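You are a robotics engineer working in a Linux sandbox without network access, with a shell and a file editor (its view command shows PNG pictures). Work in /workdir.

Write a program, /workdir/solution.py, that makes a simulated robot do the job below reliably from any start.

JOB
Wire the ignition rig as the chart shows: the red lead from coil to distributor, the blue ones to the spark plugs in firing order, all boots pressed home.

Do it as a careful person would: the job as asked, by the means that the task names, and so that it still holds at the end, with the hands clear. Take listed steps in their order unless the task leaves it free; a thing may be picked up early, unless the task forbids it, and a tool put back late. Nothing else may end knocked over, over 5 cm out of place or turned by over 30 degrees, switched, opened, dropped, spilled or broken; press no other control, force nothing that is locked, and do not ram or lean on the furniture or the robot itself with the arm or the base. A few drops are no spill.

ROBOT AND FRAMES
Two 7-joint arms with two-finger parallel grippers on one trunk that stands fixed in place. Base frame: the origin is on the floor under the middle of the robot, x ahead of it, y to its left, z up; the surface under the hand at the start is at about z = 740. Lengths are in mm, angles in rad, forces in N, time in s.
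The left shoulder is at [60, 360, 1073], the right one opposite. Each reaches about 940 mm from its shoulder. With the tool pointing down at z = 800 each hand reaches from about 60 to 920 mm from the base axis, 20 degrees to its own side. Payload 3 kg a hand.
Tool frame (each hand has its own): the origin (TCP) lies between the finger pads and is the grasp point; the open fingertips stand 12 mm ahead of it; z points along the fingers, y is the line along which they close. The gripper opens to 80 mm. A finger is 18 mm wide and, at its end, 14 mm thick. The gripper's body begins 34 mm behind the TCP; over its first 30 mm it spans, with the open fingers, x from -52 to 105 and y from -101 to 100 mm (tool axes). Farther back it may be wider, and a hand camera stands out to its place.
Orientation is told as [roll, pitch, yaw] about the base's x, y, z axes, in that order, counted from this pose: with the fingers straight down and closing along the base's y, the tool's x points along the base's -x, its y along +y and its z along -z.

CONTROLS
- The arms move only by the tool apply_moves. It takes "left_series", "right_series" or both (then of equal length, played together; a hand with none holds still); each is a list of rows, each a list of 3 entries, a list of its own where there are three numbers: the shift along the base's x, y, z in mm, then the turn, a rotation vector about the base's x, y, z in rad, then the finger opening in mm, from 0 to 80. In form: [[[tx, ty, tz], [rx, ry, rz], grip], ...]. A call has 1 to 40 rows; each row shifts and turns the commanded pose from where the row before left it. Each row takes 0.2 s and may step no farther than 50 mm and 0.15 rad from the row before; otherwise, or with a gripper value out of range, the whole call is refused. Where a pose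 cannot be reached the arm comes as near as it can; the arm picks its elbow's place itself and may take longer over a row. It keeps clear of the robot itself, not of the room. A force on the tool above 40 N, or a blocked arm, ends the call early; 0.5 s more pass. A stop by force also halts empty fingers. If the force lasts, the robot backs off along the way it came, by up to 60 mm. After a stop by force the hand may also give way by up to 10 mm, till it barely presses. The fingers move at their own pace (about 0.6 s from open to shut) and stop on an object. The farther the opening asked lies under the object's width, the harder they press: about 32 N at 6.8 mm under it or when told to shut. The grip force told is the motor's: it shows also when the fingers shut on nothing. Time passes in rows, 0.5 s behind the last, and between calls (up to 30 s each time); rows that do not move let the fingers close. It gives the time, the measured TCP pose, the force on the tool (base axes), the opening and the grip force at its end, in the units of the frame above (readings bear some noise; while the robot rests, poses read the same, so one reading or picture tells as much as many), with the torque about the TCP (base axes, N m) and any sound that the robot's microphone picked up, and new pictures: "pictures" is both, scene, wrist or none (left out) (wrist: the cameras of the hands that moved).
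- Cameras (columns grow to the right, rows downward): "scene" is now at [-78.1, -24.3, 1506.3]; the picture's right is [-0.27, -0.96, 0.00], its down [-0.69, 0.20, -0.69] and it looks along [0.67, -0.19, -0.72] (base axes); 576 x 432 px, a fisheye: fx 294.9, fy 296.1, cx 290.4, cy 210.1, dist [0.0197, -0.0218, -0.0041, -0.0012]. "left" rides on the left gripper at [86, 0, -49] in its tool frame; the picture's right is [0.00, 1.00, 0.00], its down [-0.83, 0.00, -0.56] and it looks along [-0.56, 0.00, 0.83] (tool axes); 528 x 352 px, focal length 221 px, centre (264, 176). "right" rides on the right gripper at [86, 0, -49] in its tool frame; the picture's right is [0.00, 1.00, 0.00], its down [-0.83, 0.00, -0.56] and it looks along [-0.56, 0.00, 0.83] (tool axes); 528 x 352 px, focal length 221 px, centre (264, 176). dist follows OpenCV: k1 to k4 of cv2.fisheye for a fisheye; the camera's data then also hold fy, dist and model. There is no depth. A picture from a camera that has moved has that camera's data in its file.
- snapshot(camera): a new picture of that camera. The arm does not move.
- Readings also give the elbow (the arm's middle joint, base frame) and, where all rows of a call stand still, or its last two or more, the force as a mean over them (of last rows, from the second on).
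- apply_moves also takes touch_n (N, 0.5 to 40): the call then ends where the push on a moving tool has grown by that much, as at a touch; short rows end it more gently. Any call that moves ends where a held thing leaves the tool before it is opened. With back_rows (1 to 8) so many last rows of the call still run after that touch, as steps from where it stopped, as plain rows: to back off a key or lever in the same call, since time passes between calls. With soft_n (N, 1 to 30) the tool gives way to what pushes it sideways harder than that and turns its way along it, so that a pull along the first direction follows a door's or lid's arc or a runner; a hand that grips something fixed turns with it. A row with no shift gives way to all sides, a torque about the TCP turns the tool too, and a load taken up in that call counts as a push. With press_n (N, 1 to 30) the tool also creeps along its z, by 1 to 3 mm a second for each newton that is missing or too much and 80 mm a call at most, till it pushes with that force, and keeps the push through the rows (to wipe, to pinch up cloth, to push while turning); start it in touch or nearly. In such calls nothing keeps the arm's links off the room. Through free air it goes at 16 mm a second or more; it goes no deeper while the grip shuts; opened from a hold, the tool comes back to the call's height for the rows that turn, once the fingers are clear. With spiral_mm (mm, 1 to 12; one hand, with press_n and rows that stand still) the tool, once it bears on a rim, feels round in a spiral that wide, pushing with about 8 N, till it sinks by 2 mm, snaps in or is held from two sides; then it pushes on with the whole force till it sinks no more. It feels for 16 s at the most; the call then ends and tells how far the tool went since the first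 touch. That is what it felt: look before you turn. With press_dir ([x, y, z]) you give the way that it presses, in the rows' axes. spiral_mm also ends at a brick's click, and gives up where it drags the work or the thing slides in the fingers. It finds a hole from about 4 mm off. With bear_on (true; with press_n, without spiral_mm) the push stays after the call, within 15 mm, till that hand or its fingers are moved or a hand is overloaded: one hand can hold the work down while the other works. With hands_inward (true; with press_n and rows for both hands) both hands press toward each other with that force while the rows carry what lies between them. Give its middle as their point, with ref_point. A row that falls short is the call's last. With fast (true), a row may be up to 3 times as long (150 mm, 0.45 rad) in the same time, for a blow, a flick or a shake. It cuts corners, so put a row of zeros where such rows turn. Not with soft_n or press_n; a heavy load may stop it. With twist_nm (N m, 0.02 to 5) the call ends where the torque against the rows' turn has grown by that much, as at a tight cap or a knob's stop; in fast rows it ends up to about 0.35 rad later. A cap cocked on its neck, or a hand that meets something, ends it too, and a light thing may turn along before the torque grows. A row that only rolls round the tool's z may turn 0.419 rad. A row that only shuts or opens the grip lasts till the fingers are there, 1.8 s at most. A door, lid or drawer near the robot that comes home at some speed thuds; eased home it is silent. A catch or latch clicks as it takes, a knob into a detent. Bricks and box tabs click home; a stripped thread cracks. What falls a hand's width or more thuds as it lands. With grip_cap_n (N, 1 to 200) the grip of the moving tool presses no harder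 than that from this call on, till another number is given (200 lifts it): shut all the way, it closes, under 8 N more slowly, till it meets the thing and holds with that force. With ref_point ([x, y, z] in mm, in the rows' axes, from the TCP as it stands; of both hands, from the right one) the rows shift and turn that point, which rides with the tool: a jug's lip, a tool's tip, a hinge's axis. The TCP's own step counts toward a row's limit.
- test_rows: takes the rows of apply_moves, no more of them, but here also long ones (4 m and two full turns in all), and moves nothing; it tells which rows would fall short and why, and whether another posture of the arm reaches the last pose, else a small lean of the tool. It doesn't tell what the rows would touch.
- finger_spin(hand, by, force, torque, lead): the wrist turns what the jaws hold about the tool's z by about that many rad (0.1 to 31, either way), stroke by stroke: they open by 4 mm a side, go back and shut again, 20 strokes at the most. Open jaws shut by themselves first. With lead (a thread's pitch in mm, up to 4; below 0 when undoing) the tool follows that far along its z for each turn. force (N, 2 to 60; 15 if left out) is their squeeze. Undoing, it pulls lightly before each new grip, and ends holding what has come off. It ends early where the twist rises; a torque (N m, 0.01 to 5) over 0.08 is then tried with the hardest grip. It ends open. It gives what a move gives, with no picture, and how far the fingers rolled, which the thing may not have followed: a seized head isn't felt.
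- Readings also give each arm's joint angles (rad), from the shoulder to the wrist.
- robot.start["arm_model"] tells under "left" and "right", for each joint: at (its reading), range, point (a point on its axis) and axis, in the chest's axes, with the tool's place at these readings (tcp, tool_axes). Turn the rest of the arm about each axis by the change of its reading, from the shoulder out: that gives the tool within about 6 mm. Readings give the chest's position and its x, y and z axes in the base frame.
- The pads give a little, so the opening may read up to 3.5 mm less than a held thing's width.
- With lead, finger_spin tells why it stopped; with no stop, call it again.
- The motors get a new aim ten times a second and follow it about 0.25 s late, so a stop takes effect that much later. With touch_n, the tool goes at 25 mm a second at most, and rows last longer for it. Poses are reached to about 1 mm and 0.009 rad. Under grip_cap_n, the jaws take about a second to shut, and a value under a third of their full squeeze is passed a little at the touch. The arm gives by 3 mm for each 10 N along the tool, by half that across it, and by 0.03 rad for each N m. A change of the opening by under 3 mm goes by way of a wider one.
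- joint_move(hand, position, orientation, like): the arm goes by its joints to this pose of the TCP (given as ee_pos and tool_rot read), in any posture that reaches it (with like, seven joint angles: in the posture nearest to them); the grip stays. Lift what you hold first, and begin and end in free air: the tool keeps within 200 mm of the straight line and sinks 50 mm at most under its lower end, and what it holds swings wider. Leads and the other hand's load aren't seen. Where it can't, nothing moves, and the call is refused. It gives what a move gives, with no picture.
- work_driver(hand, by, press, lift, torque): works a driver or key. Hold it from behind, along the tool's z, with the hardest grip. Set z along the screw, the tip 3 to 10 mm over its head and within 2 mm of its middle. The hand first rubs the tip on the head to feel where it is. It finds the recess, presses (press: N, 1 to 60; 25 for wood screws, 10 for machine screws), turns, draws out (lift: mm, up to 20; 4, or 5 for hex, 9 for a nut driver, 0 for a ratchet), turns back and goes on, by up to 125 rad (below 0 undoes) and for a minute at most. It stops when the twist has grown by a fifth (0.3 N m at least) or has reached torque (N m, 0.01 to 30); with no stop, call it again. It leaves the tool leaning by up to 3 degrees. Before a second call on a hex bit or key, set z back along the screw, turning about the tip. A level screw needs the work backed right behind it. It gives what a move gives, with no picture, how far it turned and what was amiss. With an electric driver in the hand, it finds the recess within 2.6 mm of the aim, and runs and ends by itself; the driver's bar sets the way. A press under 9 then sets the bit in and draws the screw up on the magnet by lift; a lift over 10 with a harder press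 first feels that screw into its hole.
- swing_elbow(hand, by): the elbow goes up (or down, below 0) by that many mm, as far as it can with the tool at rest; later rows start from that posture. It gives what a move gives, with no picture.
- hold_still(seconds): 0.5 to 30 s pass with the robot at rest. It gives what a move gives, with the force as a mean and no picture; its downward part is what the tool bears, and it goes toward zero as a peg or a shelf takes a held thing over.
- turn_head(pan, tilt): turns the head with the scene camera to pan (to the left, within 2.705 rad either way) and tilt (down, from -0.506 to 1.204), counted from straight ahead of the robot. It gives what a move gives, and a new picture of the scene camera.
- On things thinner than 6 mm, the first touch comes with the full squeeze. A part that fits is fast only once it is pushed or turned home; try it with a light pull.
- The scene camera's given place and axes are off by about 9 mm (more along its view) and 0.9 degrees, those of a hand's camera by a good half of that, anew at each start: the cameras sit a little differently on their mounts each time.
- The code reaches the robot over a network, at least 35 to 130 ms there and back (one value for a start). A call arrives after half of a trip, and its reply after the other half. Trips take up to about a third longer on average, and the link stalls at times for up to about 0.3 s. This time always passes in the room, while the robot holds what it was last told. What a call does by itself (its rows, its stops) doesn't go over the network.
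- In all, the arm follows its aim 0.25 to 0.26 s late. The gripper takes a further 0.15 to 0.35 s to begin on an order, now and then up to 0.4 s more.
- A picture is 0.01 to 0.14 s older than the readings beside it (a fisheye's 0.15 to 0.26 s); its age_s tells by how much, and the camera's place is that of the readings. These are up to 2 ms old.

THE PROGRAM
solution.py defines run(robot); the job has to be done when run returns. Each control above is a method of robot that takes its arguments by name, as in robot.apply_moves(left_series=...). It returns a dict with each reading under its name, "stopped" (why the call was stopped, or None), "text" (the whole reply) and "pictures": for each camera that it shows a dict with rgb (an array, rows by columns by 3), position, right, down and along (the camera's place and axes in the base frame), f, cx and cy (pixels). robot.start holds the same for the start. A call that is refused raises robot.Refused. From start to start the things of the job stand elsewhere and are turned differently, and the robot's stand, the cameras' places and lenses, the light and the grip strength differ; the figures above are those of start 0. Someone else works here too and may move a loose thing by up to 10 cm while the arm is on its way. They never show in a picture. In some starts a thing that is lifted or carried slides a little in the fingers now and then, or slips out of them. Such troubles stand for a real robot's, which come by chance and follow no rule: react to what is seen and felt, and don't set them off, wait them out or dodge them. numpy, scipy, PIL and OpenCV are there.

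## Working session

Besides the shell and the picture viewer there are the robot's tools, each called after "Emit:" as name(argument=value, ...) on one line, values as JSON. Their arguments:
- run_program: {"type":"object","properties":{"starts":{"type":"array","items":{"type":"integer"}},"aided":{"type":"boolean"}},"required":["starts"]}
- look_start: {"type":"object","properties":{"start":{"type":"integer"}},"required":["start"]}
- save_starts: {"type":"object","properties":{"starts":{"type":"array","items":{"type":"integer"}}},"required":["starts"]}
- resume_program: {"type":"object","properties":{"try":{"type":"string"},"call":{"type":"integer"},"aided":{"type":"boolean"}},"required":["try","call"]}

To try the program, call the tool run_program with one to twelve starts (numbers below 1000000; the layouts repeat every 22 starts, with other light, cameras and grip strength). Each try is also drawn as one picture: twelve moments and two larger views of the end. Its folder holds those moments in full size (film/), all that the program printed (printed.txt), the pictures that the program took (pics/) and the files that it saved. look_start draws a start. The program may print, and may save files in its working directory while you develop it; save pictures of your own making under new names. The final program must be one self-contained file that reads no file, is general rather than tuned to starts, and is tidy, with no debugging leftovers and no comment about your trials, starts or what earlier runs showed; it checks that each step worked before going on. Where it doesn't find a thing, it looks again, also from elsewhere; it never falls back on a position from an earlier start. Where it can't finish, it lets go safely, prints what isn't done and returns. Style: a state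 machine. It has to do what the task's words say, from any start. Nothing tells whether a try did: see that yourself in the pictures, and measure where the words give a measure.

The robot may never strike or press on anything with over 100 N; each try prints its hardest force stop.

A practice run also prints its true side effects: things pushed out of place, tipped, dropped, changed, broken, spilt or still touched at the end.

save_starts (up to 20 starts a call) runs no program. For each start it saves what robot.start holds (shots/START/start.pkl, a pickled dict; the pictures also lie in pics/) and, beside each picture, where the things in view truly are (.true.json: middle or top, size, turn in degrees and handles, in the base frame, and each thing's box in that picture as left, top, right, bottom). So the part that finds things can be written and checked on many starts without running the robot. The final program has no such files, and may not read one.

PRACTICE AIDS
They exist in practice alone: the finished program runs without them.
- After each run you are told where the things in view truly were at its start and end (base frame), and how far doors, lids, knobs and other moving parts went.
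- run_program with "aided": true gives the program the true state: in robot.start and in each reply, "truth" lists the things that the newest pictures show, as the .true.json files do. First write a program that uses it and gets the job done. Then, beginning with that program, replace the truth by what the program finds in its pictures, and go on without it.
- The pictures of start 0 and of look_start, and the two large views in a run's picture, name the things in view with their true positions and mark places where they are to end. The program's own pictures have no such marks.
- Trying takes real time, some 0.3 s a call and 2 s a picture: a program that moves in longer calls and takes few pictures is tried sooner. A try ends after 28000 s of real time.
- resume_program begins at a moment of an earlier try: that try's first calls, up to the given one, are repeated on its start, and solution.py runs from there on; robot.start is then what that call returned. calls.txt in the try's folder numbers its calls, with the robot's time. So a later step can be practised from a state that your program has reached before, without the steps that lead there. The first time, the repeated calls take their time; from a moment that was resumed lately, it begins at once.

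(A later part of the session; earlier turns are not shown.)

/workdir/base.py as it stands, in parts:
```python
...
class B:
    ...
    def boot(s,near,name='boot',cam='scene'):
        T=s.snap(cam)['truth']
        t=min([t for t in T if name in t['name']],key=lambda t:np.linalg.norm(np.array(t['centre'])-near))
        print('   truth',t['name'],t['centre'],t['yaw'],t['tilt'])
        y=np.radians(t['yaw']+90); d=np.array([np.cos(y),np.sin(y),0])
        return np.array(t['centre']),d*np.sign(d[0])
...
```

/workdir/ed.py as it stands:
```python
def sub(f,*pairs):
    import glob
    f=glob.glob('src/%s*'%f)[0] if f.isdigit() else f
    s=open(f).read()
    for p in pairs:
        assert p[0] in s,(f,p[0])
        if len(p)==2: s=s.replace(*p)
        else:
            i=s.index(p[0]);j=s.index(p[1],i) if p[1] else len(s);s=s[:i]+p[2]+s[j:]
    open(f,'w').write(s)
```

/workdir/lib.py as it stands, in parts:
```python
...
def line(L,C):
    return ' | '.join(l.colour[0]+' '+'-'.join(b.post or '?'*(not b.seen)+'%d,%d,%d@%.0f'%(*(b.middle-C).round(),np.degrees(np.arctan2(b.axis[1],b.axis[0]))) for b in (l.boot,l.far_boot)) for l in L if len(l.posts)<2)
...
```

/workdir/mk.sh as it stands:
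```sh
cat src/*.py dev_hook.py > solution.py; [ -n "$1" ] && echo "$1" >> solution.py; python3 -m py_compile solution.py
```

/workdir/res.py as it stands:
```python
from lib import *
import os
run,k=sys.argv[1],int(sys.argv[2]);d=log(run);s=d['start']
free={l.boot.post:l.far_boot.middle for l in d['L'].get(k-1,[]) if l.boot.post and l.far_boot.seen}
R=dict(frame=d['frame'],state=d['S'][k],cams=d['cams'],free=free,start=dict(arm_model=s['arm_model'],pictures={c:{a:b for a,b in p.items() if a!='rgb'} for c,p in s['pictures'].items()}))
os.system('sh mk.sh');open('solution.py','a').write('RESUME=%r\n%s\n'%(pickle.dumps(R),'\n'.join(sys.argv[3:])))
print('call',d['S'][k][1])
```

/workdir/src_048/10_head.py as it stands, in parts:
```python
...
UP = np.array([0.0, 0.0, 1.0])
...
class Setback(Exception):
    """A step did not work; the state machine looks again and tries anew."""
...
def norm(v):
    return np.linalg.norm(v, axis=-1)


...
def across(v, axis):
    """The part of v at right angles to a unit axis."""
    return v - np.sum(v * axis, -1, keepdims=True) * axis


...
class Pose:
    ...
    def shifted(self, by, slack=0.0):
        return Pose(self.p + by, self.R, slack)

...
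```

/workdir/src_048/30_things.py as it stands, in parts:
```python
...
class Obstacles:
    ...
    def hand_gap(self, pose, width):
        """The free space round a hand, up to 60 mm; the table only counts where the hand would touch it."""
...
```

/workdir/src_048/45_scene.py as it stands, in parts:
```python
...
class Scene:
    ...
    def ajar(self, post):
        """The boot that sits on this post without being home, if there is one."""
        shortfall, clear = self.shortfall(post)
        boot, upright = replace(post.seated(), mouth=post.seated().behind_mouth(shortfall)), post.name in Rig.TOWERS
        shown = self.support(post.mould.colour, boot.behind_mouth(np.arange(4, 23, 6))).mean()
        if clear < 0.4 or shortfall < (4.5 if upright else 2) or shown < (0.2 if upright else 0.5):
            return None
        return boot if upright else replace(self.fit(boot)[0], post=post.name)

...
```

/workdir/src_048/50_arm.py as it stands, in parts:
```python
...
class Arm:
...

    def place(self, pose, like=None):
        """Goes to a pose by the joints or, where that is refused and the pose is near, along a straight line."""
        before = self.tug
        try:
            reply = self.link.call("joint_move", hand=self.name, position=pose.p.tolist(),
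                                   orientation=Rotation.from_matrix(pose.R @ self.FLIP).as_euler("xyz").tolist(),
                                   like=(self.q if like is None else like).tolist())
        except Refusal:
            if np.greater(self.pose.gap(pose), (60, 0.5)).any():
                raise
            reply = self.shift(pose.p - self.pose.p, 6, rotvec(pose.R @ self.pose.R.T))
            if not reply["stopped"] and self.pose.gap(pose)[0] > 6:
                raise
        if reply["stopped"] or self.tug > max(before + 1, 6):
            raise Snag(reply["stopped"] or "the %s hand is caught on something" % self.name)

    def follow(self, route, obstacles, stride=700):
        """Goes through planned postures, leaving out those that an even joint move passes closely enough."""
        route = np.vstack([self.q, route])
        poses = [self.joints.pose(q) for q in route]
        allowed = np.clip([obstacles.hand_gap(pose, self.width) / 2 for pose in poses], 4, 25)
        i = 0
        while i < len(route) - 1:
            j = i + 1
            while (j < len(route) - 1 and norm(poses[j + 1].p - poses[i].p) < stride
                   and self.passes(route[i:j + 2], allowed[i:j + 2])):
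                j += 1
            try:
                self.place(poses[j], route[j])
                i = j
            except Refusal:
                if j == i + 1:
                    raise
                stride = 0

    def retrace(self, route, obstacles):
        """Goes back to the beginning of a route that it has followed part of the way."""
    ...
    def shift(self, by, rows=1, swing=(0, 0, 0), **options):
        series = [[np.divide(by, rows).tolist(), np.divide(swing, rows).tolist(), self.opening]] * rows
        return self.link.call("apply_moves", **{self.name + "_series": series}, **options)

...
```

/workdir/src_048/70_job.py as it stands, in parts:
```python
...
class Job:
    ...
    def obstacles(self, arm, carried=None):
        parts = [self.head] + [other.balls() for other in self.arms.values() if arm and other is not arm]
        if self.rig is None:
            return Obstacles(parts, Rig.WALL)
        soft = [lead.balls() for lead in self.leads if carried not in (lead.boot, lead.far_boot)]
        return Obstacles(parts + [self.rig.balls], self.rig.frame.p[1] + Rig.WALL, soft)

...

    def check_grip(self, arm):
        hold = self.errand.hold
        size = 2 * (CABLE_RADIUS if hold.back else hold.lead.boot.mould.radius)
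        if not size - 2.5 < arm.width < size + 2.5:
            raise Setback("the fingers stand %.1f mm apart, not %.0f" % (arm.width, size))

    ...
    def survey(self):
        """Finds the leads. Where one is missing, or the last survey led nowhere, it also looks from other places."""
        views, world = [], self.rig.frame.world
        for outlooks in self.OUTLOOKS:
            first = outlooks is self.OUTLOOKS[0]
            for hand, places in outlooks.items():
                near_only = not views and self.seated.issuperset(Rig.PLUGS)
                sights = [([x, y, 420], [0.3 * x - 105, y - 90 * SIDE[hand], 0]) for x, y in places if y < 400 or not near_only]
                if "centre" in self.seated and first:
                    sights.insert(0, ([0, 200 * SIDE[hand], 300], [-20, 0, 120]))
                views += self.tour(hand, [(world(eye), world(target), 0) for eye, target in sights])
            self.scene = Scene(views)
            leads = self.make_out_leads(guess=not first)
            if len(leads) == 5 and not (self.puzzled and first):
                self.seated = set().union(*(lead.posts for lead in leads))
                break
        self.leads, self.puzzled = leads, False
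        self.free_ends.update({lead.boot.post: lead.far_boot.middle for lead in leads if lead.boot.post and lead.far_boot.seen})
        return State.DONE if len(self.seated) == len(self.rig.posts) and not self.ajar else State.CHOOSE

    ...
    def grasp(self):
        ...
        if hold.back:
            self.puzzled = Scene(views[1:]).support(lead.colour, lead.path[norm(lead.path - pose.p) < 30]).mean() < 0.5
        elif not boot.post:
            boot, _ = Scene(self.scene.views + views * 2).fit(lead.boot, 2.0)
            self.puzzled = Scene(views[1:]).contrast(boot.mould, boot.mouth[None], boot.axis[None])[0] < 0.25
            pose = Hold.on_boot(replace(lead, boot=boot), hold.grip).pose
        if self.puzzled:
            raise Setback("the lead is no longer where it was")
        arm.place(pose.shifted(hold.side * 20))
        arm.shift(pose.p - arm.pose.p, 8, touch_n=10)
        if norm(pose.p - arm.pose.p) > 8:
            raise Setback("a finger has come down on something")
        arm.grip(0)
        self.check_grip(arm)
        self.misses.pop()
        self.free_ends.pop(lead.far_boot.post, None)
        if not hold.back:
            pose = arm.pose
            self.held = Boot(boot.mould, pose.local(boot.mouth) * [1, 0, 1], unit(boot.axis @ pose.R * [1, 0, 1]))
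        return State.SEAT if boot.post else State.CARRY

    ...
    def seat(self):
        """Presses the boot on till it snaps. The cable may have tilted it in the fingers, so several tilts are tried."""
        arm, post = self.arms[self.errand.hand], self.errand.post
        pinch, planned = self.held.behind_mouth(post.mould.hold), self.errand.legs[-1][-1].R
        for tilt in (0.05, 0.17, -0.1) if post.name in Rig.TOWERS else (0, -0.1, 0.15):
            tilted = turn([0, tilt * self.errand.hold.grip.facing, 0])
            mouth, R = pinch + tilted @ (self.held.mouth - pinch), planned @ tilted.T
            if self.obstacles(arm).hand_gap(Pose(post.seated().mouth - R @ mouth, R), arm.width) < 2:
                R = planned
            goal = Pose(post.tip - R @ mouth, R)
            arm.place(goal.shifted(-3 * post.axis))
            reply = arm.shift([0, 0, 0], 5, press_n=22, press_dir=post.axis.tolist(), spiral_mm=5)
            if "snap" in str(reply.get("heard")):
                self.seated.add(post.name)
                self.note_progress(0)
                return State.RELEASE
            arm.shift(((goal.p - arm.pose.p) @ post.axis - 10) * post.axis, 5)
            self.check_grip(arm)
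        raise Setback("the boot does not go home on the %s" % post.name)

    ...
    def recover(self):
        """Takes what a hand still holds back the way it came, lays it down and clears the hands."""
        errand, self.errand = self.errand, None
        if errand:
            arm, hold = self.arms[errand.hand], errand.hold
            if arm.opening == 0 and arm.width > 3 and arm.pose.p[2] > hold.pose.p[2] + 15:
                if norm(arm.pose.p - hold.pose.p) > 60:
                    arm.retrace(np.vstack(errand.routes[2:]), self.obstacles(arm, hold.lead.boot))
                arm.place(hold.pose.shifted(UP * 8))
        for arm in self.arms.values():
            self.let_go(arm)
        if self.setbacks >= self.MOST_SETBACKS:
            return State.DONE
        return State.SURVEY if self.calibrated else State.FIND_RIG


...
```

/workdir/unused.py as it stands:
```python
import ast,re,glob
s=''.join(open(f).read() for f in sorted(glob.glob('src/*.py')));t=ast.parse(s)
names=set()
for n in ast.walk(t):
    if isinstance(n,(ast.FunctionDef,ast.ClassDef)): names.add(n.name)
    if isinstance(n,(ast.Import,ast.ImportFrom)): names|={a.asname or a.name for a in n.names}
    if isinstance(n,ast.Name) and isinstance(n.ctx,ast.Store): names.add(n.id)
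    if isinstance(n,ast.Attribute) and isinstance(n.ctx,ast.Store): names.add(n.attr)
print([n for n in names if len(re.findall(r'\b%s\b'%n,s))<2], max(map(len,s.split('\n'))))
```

```bash
cd /workdir && cat runs/052_start127/log.txt
```

```text
[684.8 -79.9 881.1] [685.0, -86.0, 878.0] [-1.3  0.2  6.7] 7 18.3 [-0.7  1.1 -0.8] [-0.02, -0.01, -0.07] None
     #820 spiral ['the left tool went since the first touch: [0.2, -0.3, -5.6]', 'stopped in row 5 (left hand): it sank and bears again, or is held from two sides; the commanded pose is now the measured one']
[684.4 -79.2 865.9] [684.0, -86.0, 863.0] [-1.9 -0.3  7.1] 7 18.3 [ 0.9 -0.7 -0.6] [0.01, -0.07, -0.08] None
     #822 force left [-6.3, 2.9, 20.8] [-22, 30, 124]
[684.5 -79.6 863. ] [684.0, -86.0, 861.0] [-2.4 -0.4  6.3] 6 18.3 [-6.3  2.9 20.8] [0.02, 0.13, -0.09] snap
     #824 spiral []
     #824 force left [-8.1, 1.5, 27.9] [-22, 29, 123]
[684.8 -80.7 861.9] [685.0, -87.0, 860.0] [-2.4  0.3  6.1] 2 18.0 [-8.1  1.5 27.9] [-0.03, 0.09, -0.06] None
sim 1325 real 13 cpu 1 setbacks 0 errands 12
```

```bash
cd /workdir && export OMP_NUM_THREADS=1; python - <<'E'
from ed import sub
sub('50',('''    def place(self, pose, like=None):
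        """Goes to a pose by the joints or, where that is refused and the pose is near, along a straight line."""
''','''    def place(self, pose, like=None, halvings=0):
        """Goes to a pose by the joints. Where that is refused, it takes shorter steps and at last a straight line."""
'''),('''        except Refusal:
            if np.greater(''','''        except Refusal:
            if halvings:
                halfway = (self.q + like) / 2
                self.place(self.joints.pose(halfway), halfway, halvings - 1)
                self.place(pose, like, halvings - 1)
                return
            if np.greater('''),('''            try:
                self.place(poses[j], route[j])
                i = j
            except Refusal:
                if j == i + 1:
                    raise
                stride = 0
''','''            self.place(poses[j], route[j], halvings=4)
            i = j
'''))
sub('45',('shortfall < (4.5 if upright else 2)','shortfall < (5.5 if upright else 3)'))
sub('70',('''        arm.place(pose.shifted(hold.side * 20))
        arm.shift(pose.p - arm.pose.p, 8, touch_n=10)
        if norm(pose.p - arm.pose.p) > 8:
            raise Setback("a finger has come down on something")
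''','''        self.reach_in(arm, replace(hold, pose=pose), obstacles)
'''),('''    def check_grip(self, arm):
''','''    def reach_in(self, arm, hold, obstacles):
        """Brings the open fingers round a lead. Where one rests on a cable beside a boot, they edge the boot aside."""
        pose = hold.pose
        arm.place(pose.shifted(hold.side * 20))
        arm.shift(pose.p - arm.pose.p, 8, touch_n=10)
        short = (arm.pose.p - pose.p) @ hold.side
        if norm(arm.pose.p - pose.p) > 8:
            raise Setback("a finger has come down on something")

        def room(aside):
            gap = min(things.hand_gap(pose.shifted(aside), width)
                      for things in (obstacles, obstacles.soft or obstacles) for width in (0, hold.opening))
            return min(gap, 3) - norm(aside) / 10

        if short > 1.5 and not hold.back and not hold.lead.boot.post:
            aside = max(np.outer(range(-24, 25, 3), pose.R[:, 1]), key=room)
            arm.shift(1.15 * aside + UP, 5, touch_n=10)
            arm.shift(pose.p + aside - arm.pose.p, 4, touch_n=10)

    def press_home(self, arm, post, goal):
        """Whether the boot snaps on. Feeling for the post may end with the boot part of the way on; then it is pushed."""
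        push = {"press_n": 22, "press_dir": post.axis.tolist()}
        heard = str(arm.shift([0, 0, 0], 5, spiral_mm=5, **push).get("heard"))
        went = arm.pose.p - goal.p
        if "snap" not in heard and norm(across(went, post.axis)) < 6 and 4 < went @ post.axis < post.mould.depth + 3:
            heard = str(arm.shift([0, 0, 0], 8, **push).get("heard"))
            arm.shift(-3 * post.axis)
        return "snap" in heard

    def check_grip(self, arm):
'''),('''            reply = arm.shift([0, 0, 0], 5, press_n=22, press_dir=post.axis.tolist(), spiral_mm=5)
            if "snap" in str(reply.get("heard")):
''','''            if self.press_home(arm, post, goal):
'''),('(0.05, 0.17, -0.1) if','(0.05, 0.17, 0.32, -0.1) if'),
('''                arm.place(hold.pose.shifted(UP * 8))
''','''                arm.place(hold.pose.shifted(UP * 8))
                self.free_ends.update({post: hold.lead.boot.middle for post in hold.lead.posts - {hold.lead.boot.post}})
'''),
('''Where one is missing, or the last survey led nowhere, it also looks from other places."""''','''Where one is missing or ajar, or the last survey led nowhere, it also looks from elsewhere."""'''),
('not (self.puzzled and first)','not (first and (self.puzzled or self.ajar))'))
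E
python res.py 048_start130 14 "LIMITS=6,20"
```

```text
call 799
```

Emit:
resume_program(try="048_start130", call=799, aided=true)

```text
start 130: the program ran to its end; ended at 1584 s after 184 calls; force stops 0; side effects: none; picture: runs/053_start130/film.png
truly, at the start (base frame, mm): blue ignition lead middle [498.0, 368.0, 744.0]; black tower boot middle [612.0, 291.0, 749.0], turned -111.0 degrees; orange plug boot middle [628.0, 355.0, 748.0], turned -111.0 degrees; blue ignition lead middle [425.0, 111.0, 744.0]; black tower boot middle [561.0, 120.0, 749.0], turned -72.0 degrees; orange plug boot middle [534.0, 181.0, 748.0], turned -72.0 degrees; blue ignition lead middle [433.0, -20.0, 744.0]; black tower boot middle [567.0, 10.0, 749.0], turned -64.0 degrees; orange plug boot middle [532.0, 66.0, 748.0], turned -64.0 degrees; blue ignition lead middle [417.0, -128.0, 747.0]; black tower boot middle [550.0, -122.0, 750.0], turned -75.0 degrees; orange plug boot middle [537.0, -85.0, 748.0], turned -84.0 degrees; red ignition lead middle [407.0, -179.0, 746.0]; black tower boot middle [505.0, -265.0, 749.0], turned -118.0 degrees; black tower boot middle [527.0, -233.0, 749.0], turned -127.0 degrees; wiring chart middle [845.0, 67.0, 873.0], turned -84.0 degrees
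truly, at the end (base frame, mm): blue ignition lead middle [582.0, 34.0, 849.0]; black tower boot middle [679.0, -37.0, 861.0], turned 26.0 degrees; orange plug boot middle [610.0, 123.0, 785.0], turned -90.0 degrees; blue ignition lead middle [557.0, -14.0, 862.0]; black tower boot middle [679.0, -82.0, 860.0], turned 159.0 degrees; orange plug boot middle [610.0, 77.0, 785.0], turned -90.0 degrees; blue ignition lead middle [543.0, 60.0, 844.0]; black tower boot middle [634.0, -37.0, 860.0], turned -5.0 degrees; orange plug boot middle [610.0, 214.0, 785.0], turned -88.0 degrees; blue ignition lead middle [542.0, 41.0, 859.0]; black tower boot middle [634.0, -82.0, 860.0], turned 177.0 degrees; orange plug boot middle [610.0, 169.0, 785.0], turned -90.0 degrees; red ignition lead middle [553.0, -94.0, 853.0]; black tower boot middle [657.0, -60.0, 860.0], turned 177.0 degrees; black tower boot middle [617.0, -180.0, 785.0], turned -91.0 degrees
All five leads are wired and pressed home.
sim 1584 real 255 cpu 24 setbacks 0 errands 17
```

```bash
cd /workdir && cut -c1-170 runs/053_start130/log.txt; export OMP_NUM_THREADS=1; python res.py 048_start130 15 "LIMITS=6,24"
```

```text
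  S14 #799 t1332 views 8 cpu 5 b plug 2--252,49,9@-83R | b plug 3--257,-7,9@-81R | b plug 4--273,-46,9@-92R
E15 seat far left left grip 0.72 back 0 cost 7.7 from [-257, -5, 17] to [21, 30, 149] cpu 1
     #832 apply_moves heard=None stopped=stopped in row 8 (left hand): the force on the tool changed by as much
     #834 apply_moves heard=None stopped=stopped in row 4 (left hand): the force on the tool changed by as much
  S15 #857 t1427 views 8 cpu 5 b plug 2--235,53,9@-77R | b plug 4--245,-42,9@-84R
E16 seat far right right grip 0.72 back 0 cost 8.0 from [-245, -40, 17] to [22, -30, 149] cpu 0
  S16 #909 t1506 views 8 cpu 5 b plug 2--235,53,9@-77R
E17 seat near right right grip 0.72 back 0 cost 14.3 from [-235, 55, 17] to [-22, -30, 149] cpu 1
  S17 #961 t1584 views 8 cpu 5 
All five leads are wired and pressed home.
sim 1584 real 255 cpu 24 setbacks 0 errands 17
call 868
```

Emit:
resume_program(try="048_start130", call=868, aided=true)

```text
start 130: the program ran to its end; ended at 1706 s after 177 calls; force stops 0; side effects: none; picture: runs/054_start130/film.png
truly, at the start (base frame, mm): blue ignition lead middle [498.0, 368.0, 744.0]; black tower boot middle [612.0, 291.0, 749.0], turned -111.0 degrees; orange plug boot middle [628.0, 355.0, 748.0], turned -111.0 degrees; blue ignition lead middle [425.0, 111.0, 744.0]; black tower boot middle [561.0, 120.0, 749.0], turned -72.0 degrees; orange plug boot middle [534.0, 181.0, 748.0], turned -72.0 degrees; blue ignition lead middle [433.0, -20.0, 744.0]; black tower boot middle [567.0, 10.0, 749.0], turned -64.0 degrees; orange plug boot middle [532.0, 66.0, 748.0], turned -64.0 degrees; blue ignition lead middle [417.0, -128.0, 747.0]; black tower boot middle [550.0, -122.0, 750.0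], turned -75.0 degrees; orange plug boot middle [537.0, -85.0, 748.0], turned -84.0 degrees; red ignition lead middle [407.0, -179.0, 746.0]; black tower boot middle [505.0, -265.0, 749.0], turned -118.0 degrees; black tower boot middle [527.0, -233.0, 749.0], turned -127.0 degrees; wiring chart middle [845.0, 67.0, 873.0], turned -84.0 degrees
truly, at the end (base frame, mm): blue ignition lead middle [588.0, 28.0, 845.0]; black tower boot middle [680.0, -37.0, 860.0], turned 33.0 degrees; orange plug boot middle [610.0, 123.0, 785.0], turned -90.0 degrees; blue ignition lead middle [558.0, -16.0, 859.0]; black tower boot middle [679.0, -82.0, 860.0], turned 160.0 degrees; orange plug boot middle [610.0, 77.0, 785.0], turned -90.0 degrees; blue ignition lead middle [545.0, 59.0, 841.0]; black tower boot middle [634.0, -37.0, 860.0], turned -5.0 degrees; orange plug boot middle [610.0, 214.0, 785.0], turned -88.0 degrees; blue ignition lead middle [542.0, 40.0, 857.0]; black tower boot middle [634.0, -82.0, 860.0], turned 175.0 degrees; orange plug boot middle [610.0, 169.0, 785.0], turned -90.0 degrees; red ignition lead middle [549.0, -93.0, 858.0]; black tower boot middle [657.0, -60.0, 860.0], turned 178.0 degrees; black tower boot middle [617.0, -180.0, 785.0], turned -91.0 degrees
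All five leads are wired and pressed home.
sim 1706 real 232 cpu 21 setbacks 0 errands 18
```

```bash
cd /workdir && cut -c1-170 runs/054_start130/log.txt
```

```text
  S15 #868 t1460 views 8 cpu 5 b plug 3--249,16,15@-152L | b plug 2--244,51,9@-86R | b plug 4--313,-19,9@-103R
E16 seat far left left grip 0.72 back 0 cost 3.2 from [-247, 17, 23] to [21, 29, 151] cpu 0
     #899 force left [-1.6, 0.3, 6.6] [-247, 16, 24]
  S16 #920 t1544 views 8 cpu 4 b plug 4--314,-19,9@-103R | b plug 2--243,51,9@-81R
E17 seat far right right grip 0.72 back 0 cost 0.0 from [-314, -17, 17] to [22, -30, 149] cpu 0
  S17 #971 t1623 views 8 cpu 4 b plug 2--242,51,9@-83R
E18 seat near right right grip 0.72 back 0 cost 12.8 from [-243, 53, 17] to [-22, -30, 149] cpu 0
  S18 #1023 t1706 views 8 cpu 4 
All five leads are wired and pressed home.
sim 1706 real 232 cpu 21 setbacks 0 errands 18
```

```bash
cd /workdir && ls && python unused.py && wc -l src/*.py && awk 'length>131' src/*.py | head
```

```text
__pycache__
base.py
col.py
coll.py
dev_arm.py
dev_chor.py
dev_coll.py
dev_hook.py
dev_run.py
e1.py
e2.py
e3.py
e4.py
ed.py
fitcases.pkl
inhand.pkl
kin.py
lib.py
map.py
mk.sh
mont.py
o1.txt
o2.txt
old
ov.py
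pc.py
pics
pre1.txt
pre2.txt
pre3.txt
pre4.txt
pre5.txt
pre6.txt
pre7.txt
pre8.txt
pre9.txt
pv.py
res.py
runs
seat.pkl
sf.txt
sh.sh
shots
solution.py
src
src_020
src_021
src_022
src_023
src_024
src_025
src_029
src_048
st.py
start0
t.py
t1.py
t10.py
t11.py
t12.py
t13.py
t14.py
t15.py
t16.py
t17.py
t2.py
t20.py
t21.py
t22.py
t23.py
t24.py
t3.py
t4.py
t5.py
t6.py
t7.py
t8.py
t9.py
tri.py
unused.py
v
zoom.py
['carry', 'find_rig', 'release', 'grasp', 'recover', 'choose'] 131
  112 src/10_head.py
   81 src/20_kin.py
  217 src/30_things.py
  131 src/40_view.py
  222 src/45_scene.py
  249 src/50_arm.py
  271 src/60_errands.py
  380 src/70_job.py
 1663 total
```

```bash
cd /workdir && cat src/10_head.py src/20_kin.py src/30_things.py
```

```text
"""Wires the ignition rig: red lead from coil to distributor, blue leads as the chart shows.

Lengths are in mm, angles in rad, forces in N, all in the robot's base frame unless named otherwise.
"""
import heapq
import itertools
from collections import Counter
from contextlib import suppress
from dataclasses import dataclass, field, replace
from enum import Enum, auto
from functools import cached_property

import cv2
import numpy as np
from scipy.ndimage import gaussian_filter1d
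from scipy.optimize import least_squares, linear_sum_assignment
from scipy.spatial import cKDTree
from scipy.spatial.distance import cdist
from scipy.spatial.transform import Rotation

TABLE = 740.0
CLEAR = TABLE + 340  # a hand at this height passes over everything on the table
UP = np.array([0.0, 0.0, 1.0])
SIDE = {"left": 1, "right": -1}


class Setback(Exception):
    """A step did not work; the state machine looks again and tries anew."""


class Refusal(Setback):
    """The robot did not take an order."""


class Snag(Setback):
    """A hand, or the lead in it, has met something."""


# ---------------------------------------------------------------- geometry

def norm(v):
    return np.linalg.norm(v, axis=-1)


def unit(v):
    v = np.asarray(v, float)
    return v / np.maximum(norm(v), 1e-9)[..., None]


def ramp(value, low, high):
    return np.clip((value - low) / (high - low), 0, 1)


def level(angle):
    """The level direction at this angle from the base's x."""
    return np.array([np.cos(angle), np.sin(angle), 0.0])


def turn(rotvec):
    return Rotation.from_rotvec(rotvec).as_matrix()


def rotvec(matrix):
    return Rotation.from_matrix(matrix).as_rotvec()


def across(v, axis):
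    """The part of v at right angles to a unit axis."""
    return v - np.sum(v * axis, -1, keepdims=True) * axis


@dataclass
class Pose:
    """A place and axes. On a route, the hand may pitch by `slack` to suit the arm."""
    p: np.ndarray
    R: np.ndarray
    slack: float = 0.0

    def shifted(self, by, slack=0.0):
        return Pose(self.p + by, self.R, slack)

    def at_height(self, z, slack=0.0):
        return self.shifted(UP * (z - self.p[2]), slack)

    def world(self, local):
        return np.asarray(local) @ self.R.T + self.p

    def local(self, world):
        return (np.asarray(world) - self.p) @ self.R

    def toward(self, other, share):
        return Pose(self.p + share * (other.p - self.p), turn(share * rotvec(other.R @ self.R.T)) @ self.R,
                    self.slack + share * (other.slack - self.slack))

    def gap(self, other):
        return norm(other.p - self.p), norm(rotvec(other.R @ self.R.T))


def subdivide(poses, step=35, angle=0.2):
    """The poses after the first, with more between them so that no step is longer than given."""
    out = []
    for a, b in zip(poses, poses[1:]):
        shift, swing = a.gap(b)
        n = int(max(shift / step, swing / angle)) + 1
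        out += [a.toward(b, (i + 1) / n) for i in range(n)]
    return out


def grid(*ranges):
    return np.stack(np.meshgrid(*ranges, indexing="ij"), -1).reshape(-1, len(ranges)).astype(float)


# ---------------------------------------------------------------- arm postures

def angle_about(axis, a, b):
    """The turn about the axis that brings a toward b."""
    a, b = across(a, axis), across(b, axis)
    return np.arctan2(np.cross(a, b) @ axis, np.sum(a * b, -1))


def angles_about_two(outer, inner, a, b, branch):
    """Turns about two crossing axes, the inner one first, that bring a to b, and where there are such."""
    cos = outer @ inner
    s = (b @ outer - cos * (a @ inner)) / (1 - cos ** 2)
    t = (a @ inner - cos * (b @ outer)) / (1 - cos ** 2)
    rest = (1 - s ** 2 - t ** 2 - 2 * s * t * cos) / (1 - cos ** 2)
    between = np.outer(s, outer) + np.outer(t, inner) + np.outer(branch * np.sqrt(np.abs(rest)), np.cross(outer, inner))
    return angle_about(outer, between, b), angle_about(inner, a, between), rest >= 0


class Kinematics:
    """One arm's joints, worked out for many postures at once."""

    EASY = np.array([0.2, 0.3, 0.0, 1.9, 0.4, 1.1, -1.6])
    WEIGHT = np.array([0.15, 0.1, 0.5, 0.05, 0.12, 0.25, 0.08])

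    def __init__(self, model, chest):
        self.at = np.array(model["at"])
        self.low, self.high = np.array(model["range"]).T
        self.points = chest.world(model["point"])
        self.axes = unit(np.array(model["axis"]) @ chest.R.T)
        self.tool = Pose(chest.world(model["tcp"]), chest.R @ np.array(model["tool_axes"]).T)
        self.skew = [np.cross(np.eye(3), axis) for axis in self.axes]

    def spin(self, joint, by):
        K, by = self.skew[joint], by[:, None, None]
        return np.eye(3) + np.sin(by) * K + (1 - np.cos(by)) * (K @ K)

    def forward(self, q):
        """TCP, tool axes and the middles of balls along the arm, for each row of joint angles."""
        R, t, points, axes = np.tile(np.eye(3), (len(q), 1, 1)), np.zeros((len(q), 3)), [], []
        for joint, point in enumerate(self.points):
            points.append(R @ point + t)
            axes.append(R @ self.axes[joint])
            R = R @ self.spin(joint, q[:, joint] - self.at[joint])
            t = points[-1] - R @ point
        tcp, elbow, wrist, flange = R @ self.tool.p + t, points[3], points[4], points[6]
        balls = [points[2], elbow + 50 * axes[3], elbow - 50 * axes[3], (2 * elbow + wrist) / 3,
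                 (elbow + 2 * wrist) / 3, wrist + 55 * axes[5], wrist - 55 * axes[5], flange]
        return tcp, R @ self.tool.R, np.stack(balls, 1)

    def pose(self, q):
        p, R, _ = self.forward(np.array([q]))
        return Pose(p[0], R[0])

    def leeway(self, q):
        return np.minimum(q - self.low, self.high - q)

    def postures(self, pose):
        """All postures that reach the pose: in closed form, for each of many angles of the last joint."""
        last, wrist_branch, shoulder_branch = (a.ravel() for a in np.meshgrid(
            np.arange(self.low[6] + 0.11, self.high[6] - 0.1, 0.025) - self.at[6], (1, -1), (1, -1)))
        shoulder, elbow, wrist, flange = self.points[[0, 3, 4, 6]]
        axes, moved = self.axes, pose.R @ self.tool.R.T
        R = moved @ self.spin(6, -last)
        span = shoulder - (pose.p + moved @ (flange - self.tool.p) + R @ (wrist - flange))
        upper, fore = norm(shoulder - elbow), norm(wrist - elbow)
        cos = (upper ** 2 + fore ** 2 - norm(span) ** 2) / (2 * upper * fore)
        bent = angle_about(axes[3], wrist - elbow, shoulder - elbow)
        q4 = bent - np.sign(bent) * np.arccos(np.clip(cos, -1, 1))
        seen_from_forearm = unit(elbow + self.spin(3, -q4) @ (shoulder - elbow) - wrist)
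        seen_from_hand = unit(np.einsum("nji,nj->ni", R, span))
        q5, q6, wrist_ok = angles_about_two(axes[4], axes[5], seen_from_hand, seen_from_forearm, wrist_branch)
        R = R @ self.spin(5, -q6) @ self.spin(4, -q5) @ self.spin(3, -q4)
        q1, q2, shoulder_ok = angles_about_two(axes[0], axes[1], axes[2], R @ axes[2], shoulder_branch)
        q3 = angle_about(axes[2], axes[3], self.spin(1, -q2) @ self.spin(0, -q1) @ R @ axes[3])
        q = self.low + (np.column_stack([q1, q2, q3, q4, q5, q6, last]) + self.at - self.low) % (2 * np.pi)
        easy = (self.leeway(q).min(1) > 0.1) & (q[:, 3] > 0.6) & (np.abs(q[:, 2]) < 1.6)
        return q[(np.abs(cos) < 1) & wrist_ok & shoulder_ok & easy]

    def strain(self, q):
        """How awkward postures are."""
        return (self.WEIGHT * (q - self.EASY) ** 2 + 5 * np.maximum(0.5 - self.leeway(q), 0) ** 2).sum(-1)


# ---------------------------------------------------------------- the things of the job

CABLE_RADIUS = 3.5
LEAD_LENGTH = 535.0  # from mouth to mouth
# The chart: the coil feeds the centre tower, and the others follow clockwise in the firing order 1-3-4-2.
WIRING = {"coil": "centre", "plug 1": "near left", "plug 3": "far left", "plug 4": "far right", "plug 2": "near right"}
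PARTNER = {tower: name for name, tower in WIRING.items()}


@dataclass(frozen=True)
class Mould:
    """A kind of boot. `hold` and `depth` (how far a post goes in) count from the mouth."""
    colour: str
    radius: float
    length: float
    hold: float
    depth: float


BLACK = Mould("black", 9.0, 36.0, 20.0, 15.5)
ORANGE = Mould("orange", 8.0, 50.0, 25.0, 27.5)


@dataclass(eq=False)
class Boot:
    mould: Mould
    mouth: np.ndarray
    axis: np.ndarray  # out of the mouth
    post: str = None  # what it sits on
    seen: bool = True  # else it is only known from where its cable ends

    def behind_mouth(self, by):
        return self.mouth - np.multiply.outer(by, self.axis)

    @property
    def middle(self):
        return self.behind_mouth(self.mould.length / 2)

    @property
    def tail(self):
        return self.behind_mouth(self.mould.length)

    def balls(self):
        return balls(self.behind_mouth(np.arange(6, self.mould.length - 6, 5)), self.mould.radius)


@dataclass(eq=False)
class Lead:
    """A lead, taken from one of its ends."""
    colour: str
    boot: Boot
    far_boot: Boot
    path: np.ndarray  # the cable from boot to far_boot

    def reversed(self):
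        return Lead(self.colour, self.far_boot, self.boot, self.path[::-1])

    @property
    def posts(self):
        return {self.boot.post, self.far_boot.post} - {None}

    @property
    def curl(self):
        """1 where the far leg of the lead's loop lies left of the near one, -1 where it lies to the right."""
        ways = np.diff(self.path, axis=0)
        return -np.sign(np.cross(ways[:-1], ways[1:])[:, 2].sum())

    @property
    def crossed(self):
        """Whether the legs of the lead's loop touch, so that one may stay hooked on the other when lifted."""
        parts = self.balls()[:, :2]
        return cdist(parts[:len(parts) // 3], parts[-len(parts) // 3:]).min() < 18

    @property
    def ahead(self):
        """The way in which the loop as a whole points; a kink may leave a boot pointing elsewhere."""
        return unit((self.boot.mouth + self.far_boot.mouth) / 2 - self.path[len(self.path) // 2])

    @property
    def tidy(self):
        """Whether the lead lies as it must for its near boot to go on a plug."""
        return self.curl < 0 and not self.crossed and self.boot.seen

    @property
    def pinned(self):
        """How surely the far leg lies on the near one, from 0 to 1."""
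        parts = self.balls()
        return lies_on(parts[-len(parts) // 3:], parts[:len(parts) // 3])

    def balls(self):
        """The lead as an obstacle. Where it arches through the air it gives way, so it counts as thinner."""
        give = np.clip(0.3 * (self.path[:, 2] - TABLE - 25), 0, 9)
        return np.vstack([self.boot.balls(), balls(self.path, CABLE_RADIUS - give), self.far_boot.balls()[::-1]])


def lies_on(upper, lower):
    """How surely one string of balls lies on another, from 0 to 1."""
    apart = cdist(lower[:, :2], upper[:, :2])

    def heights(parts, apart):
        """Where two cables run together the views blend them, so their heights are taken from either side."""
        sure = np.flatnonzero((apart.min(1) > 8) | (parts[:, 3] > CABLE_RADIUS))
        return np.interp(np.arange(len(parts)), sure, parts[sure, 2])

    i, j = np.nonzero(apart < np.maximum(lower[:, 3:], upper[:, 3]) + 2)
    above = heights(upper, apart.T)[j] - heights(lower, apart)[i]
    return ramp(above[above < 30], 0.5, 4).max(initial=0)


@dataclass
class Post:
    """A spark plug or tower that takes a boot."""
    name: str
    mould: Mould
    tip: np.ndarray
    axis: np.ndarray  # the way in which the boot is pushed on

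    def seated(self):
        return Boot(self.mould, self.tip + self.axis * self.mould.depth, self.axis, self.name)


def balls(points, radius):
    points = np.reshape(points, (-1, 3))
    return np.column_stack([points, np.broadcast_to(radius, len(points))])


def box_skin(low, high, step):
    points = grid(*(np.linspace(a, b, int((b - a) / step) + 2) for a, b in zip(low, high)))
    return balls(points[(np.isclose(points, low) | np.isclose(points, high)).any(1)], 0)


class Rig:
    """The rig's parts. Its frame lies on the table under the distributor, with the plugs pointing along -x."""

    TOWER_HEIGHT = 118.6
    TOWERS = {"centre": (0, 0), "near left": (-22.35, 22.35), "far left": (22.35, 22.35),
              "far right": (22.35, -22.35), "near right": (-22.35, -22.35)}
    PLUGS = {"plug %d" % (i + 1): (-50.0, 274.6 - 46 * i, 45.0) for i in range(4)}
    COIL = (-38.0, -120.5, 45.3)
    NEAR_EDGE, LEFT_EDGE, WALL = -352, 710, -595

    def __init__(self, frame):
        self.frame = frame
        self.ahead = frame.R[:, 0]
        posts = [Post(name, BLACK, frame.world([*at, self.TOWER_HEIGHT]), -UP) for name, at in self.TOWERS.items()]
        posts += [Post(name, ORANGE, frame.world(at), self.ahead) for name, at in self.PLUGS.items()]
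        posts.append(Post("coil", BLACK, frame.world(self.COIL), self.ahead))
        self.posts = {post.name: post for post in posts}
        solid = self.solid()
        self.balls = balls(frame.world(solid[:, :3]), solid[:, 3])
        self.tree = cKDTree(self.balls[:, :3])

    def floor(self, points):
        """The height under which nothing lies at these points."""
        x, y, _ = np.moveaxis(self.frame.local(points), -1, 0)
        chart = np.where(np.abs(y - 160) < 270, 4 * np.maximum(x - 30, 0), 0)
        return TABLE + chart - 2 * np.maximum(self.NEAR_EDGE - 10 - x, 0)

    def heading(self, degrees):
        return self.frame.R @ level(np.radians(degrees))

    def solid(self):
        """Balls over the rig, and over the space behind it where the chart and the battery stand."""
        ring = np.array([level(a) for a in np.arange(0, 6.28, 0.2)])
        cap = [ring * 37 + UP * z for z in range(8, 89, 8)] + [ring * r + UP * 88 for r in (12, 25)]
        coil = [ring[:, ::-1] * (22 if x > 30 else 12) + self.COIL + [x, 0, 0] for x in range(28, 150, 8)]
        return np.vstack([
            balls(cap, 6), balls(coil, 6), box_skin((45, -27, 15), (75, 27, 70), 10),
            balls([[*at, z] for at in self.TOWERS.values() for z in (98, 105, 112)], 6.5),
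            balls([np.add(at, [x, 0, 0]) for at in (*self.PLUGS.values(), self.COIL) for x in range(6, 46, 6)], 6),
            box_skin((-40, -40, 8), (40, 40, 9), 8), box_skin((-4, 107, 0), (44, 305, 71), 10),
            balls([[62 + 0.5 * z, y, z] for y, z in grid(range(-110, 430, 18), range(0, 271, 18))], 0),
            box_skin((100, -560, 0), (300, -250, 195), 25), box_skin((100, 440, 0), (300, 640, 90), 25)])


# ---------------------------------------------------------------- keeping clear

LINK_RADIUS = 60.0
HAND_BALLS = np.array([[0, 0, -10, 40], [0, 70, -66, 45], [0, -70, -66, 45], [93, 0, -60, 20], [0, 0, -120, 55]])


def hand_boxes(width):
    """The hand as rounded boxes in the tool frame: middle, half sizes, rounding."""
    boxes = [[0, 0, -49, 17, 95, 10, 5], [0, 0, -84, 24, 92, 14, 8], [-37, 0, -70, 15, 20, 25, 0],
             [93, 0, -60, 0, 0, 0, 18], [55, 0, -68, 25, 4, 0, 8], [0, 0, -145, 0, 0, 5, 52]]
    for side in (1, -1):
        for z, tall, thick in ((2, 10, 7), (-13, 5, 10), (-26, 8, 14)):
            boxes.append([0, side * (width / 2 + thick), z, 9, thick, tall, 0])
    boxes = np.array(boxes, float)
    return boxes[:, :3], boxes[:, 3:6], boxes[:, 6]


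class Obstacles:
    """Balls that the robot keeps clear of, beside the table and the wall on its right; `soft` ones where it can."""

    def __init__(self, parts, wall, soft=()):
        self.balls, self.wall = np.vstack(parts), wall
        self.soft = Obstacles(soft, wall) if soft else None
        self.tree = cKDTree(self.balls[:, :3])

    def gap(self, points):
        apart, nearest = self.tree.query(points, distance_upper_bound=200)
        apart = apart - self.balls[np.minimum(nearest, len(self.balls) - 1), 3]
        return np.minimum(apart, np.minimum(points[..., 2] - TABLE, points[..., 1] - self.wall))

    def hand_gap(self, pose, width):
        """The free space round a hand, up to 60 mm; the table only counts where the hand would touch it."""
        middle, half, rounding = hand_boxes(width)
        least = (pose.world(middle) - half @ np.abs(pose.R.T) - rounding[:, None]).min(0)
        if least[2] < TABLE + 0.3:
            return least[2] - TABLE - 10
        near = self.balls[self.tree.query_ball_point(pose.world([0, 0, -70]), 180)]
        beyond = np.abs(pose.local(near[:, :3])[:, None] - middle) - half
        apart = norm(np.maximum(beyond, 0)) + np.minimum(beyond.max(2), 0) - rounding - near[:, 3:]
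        return min(apart.min(initial=60), least[1] - self.wall - 20)
```

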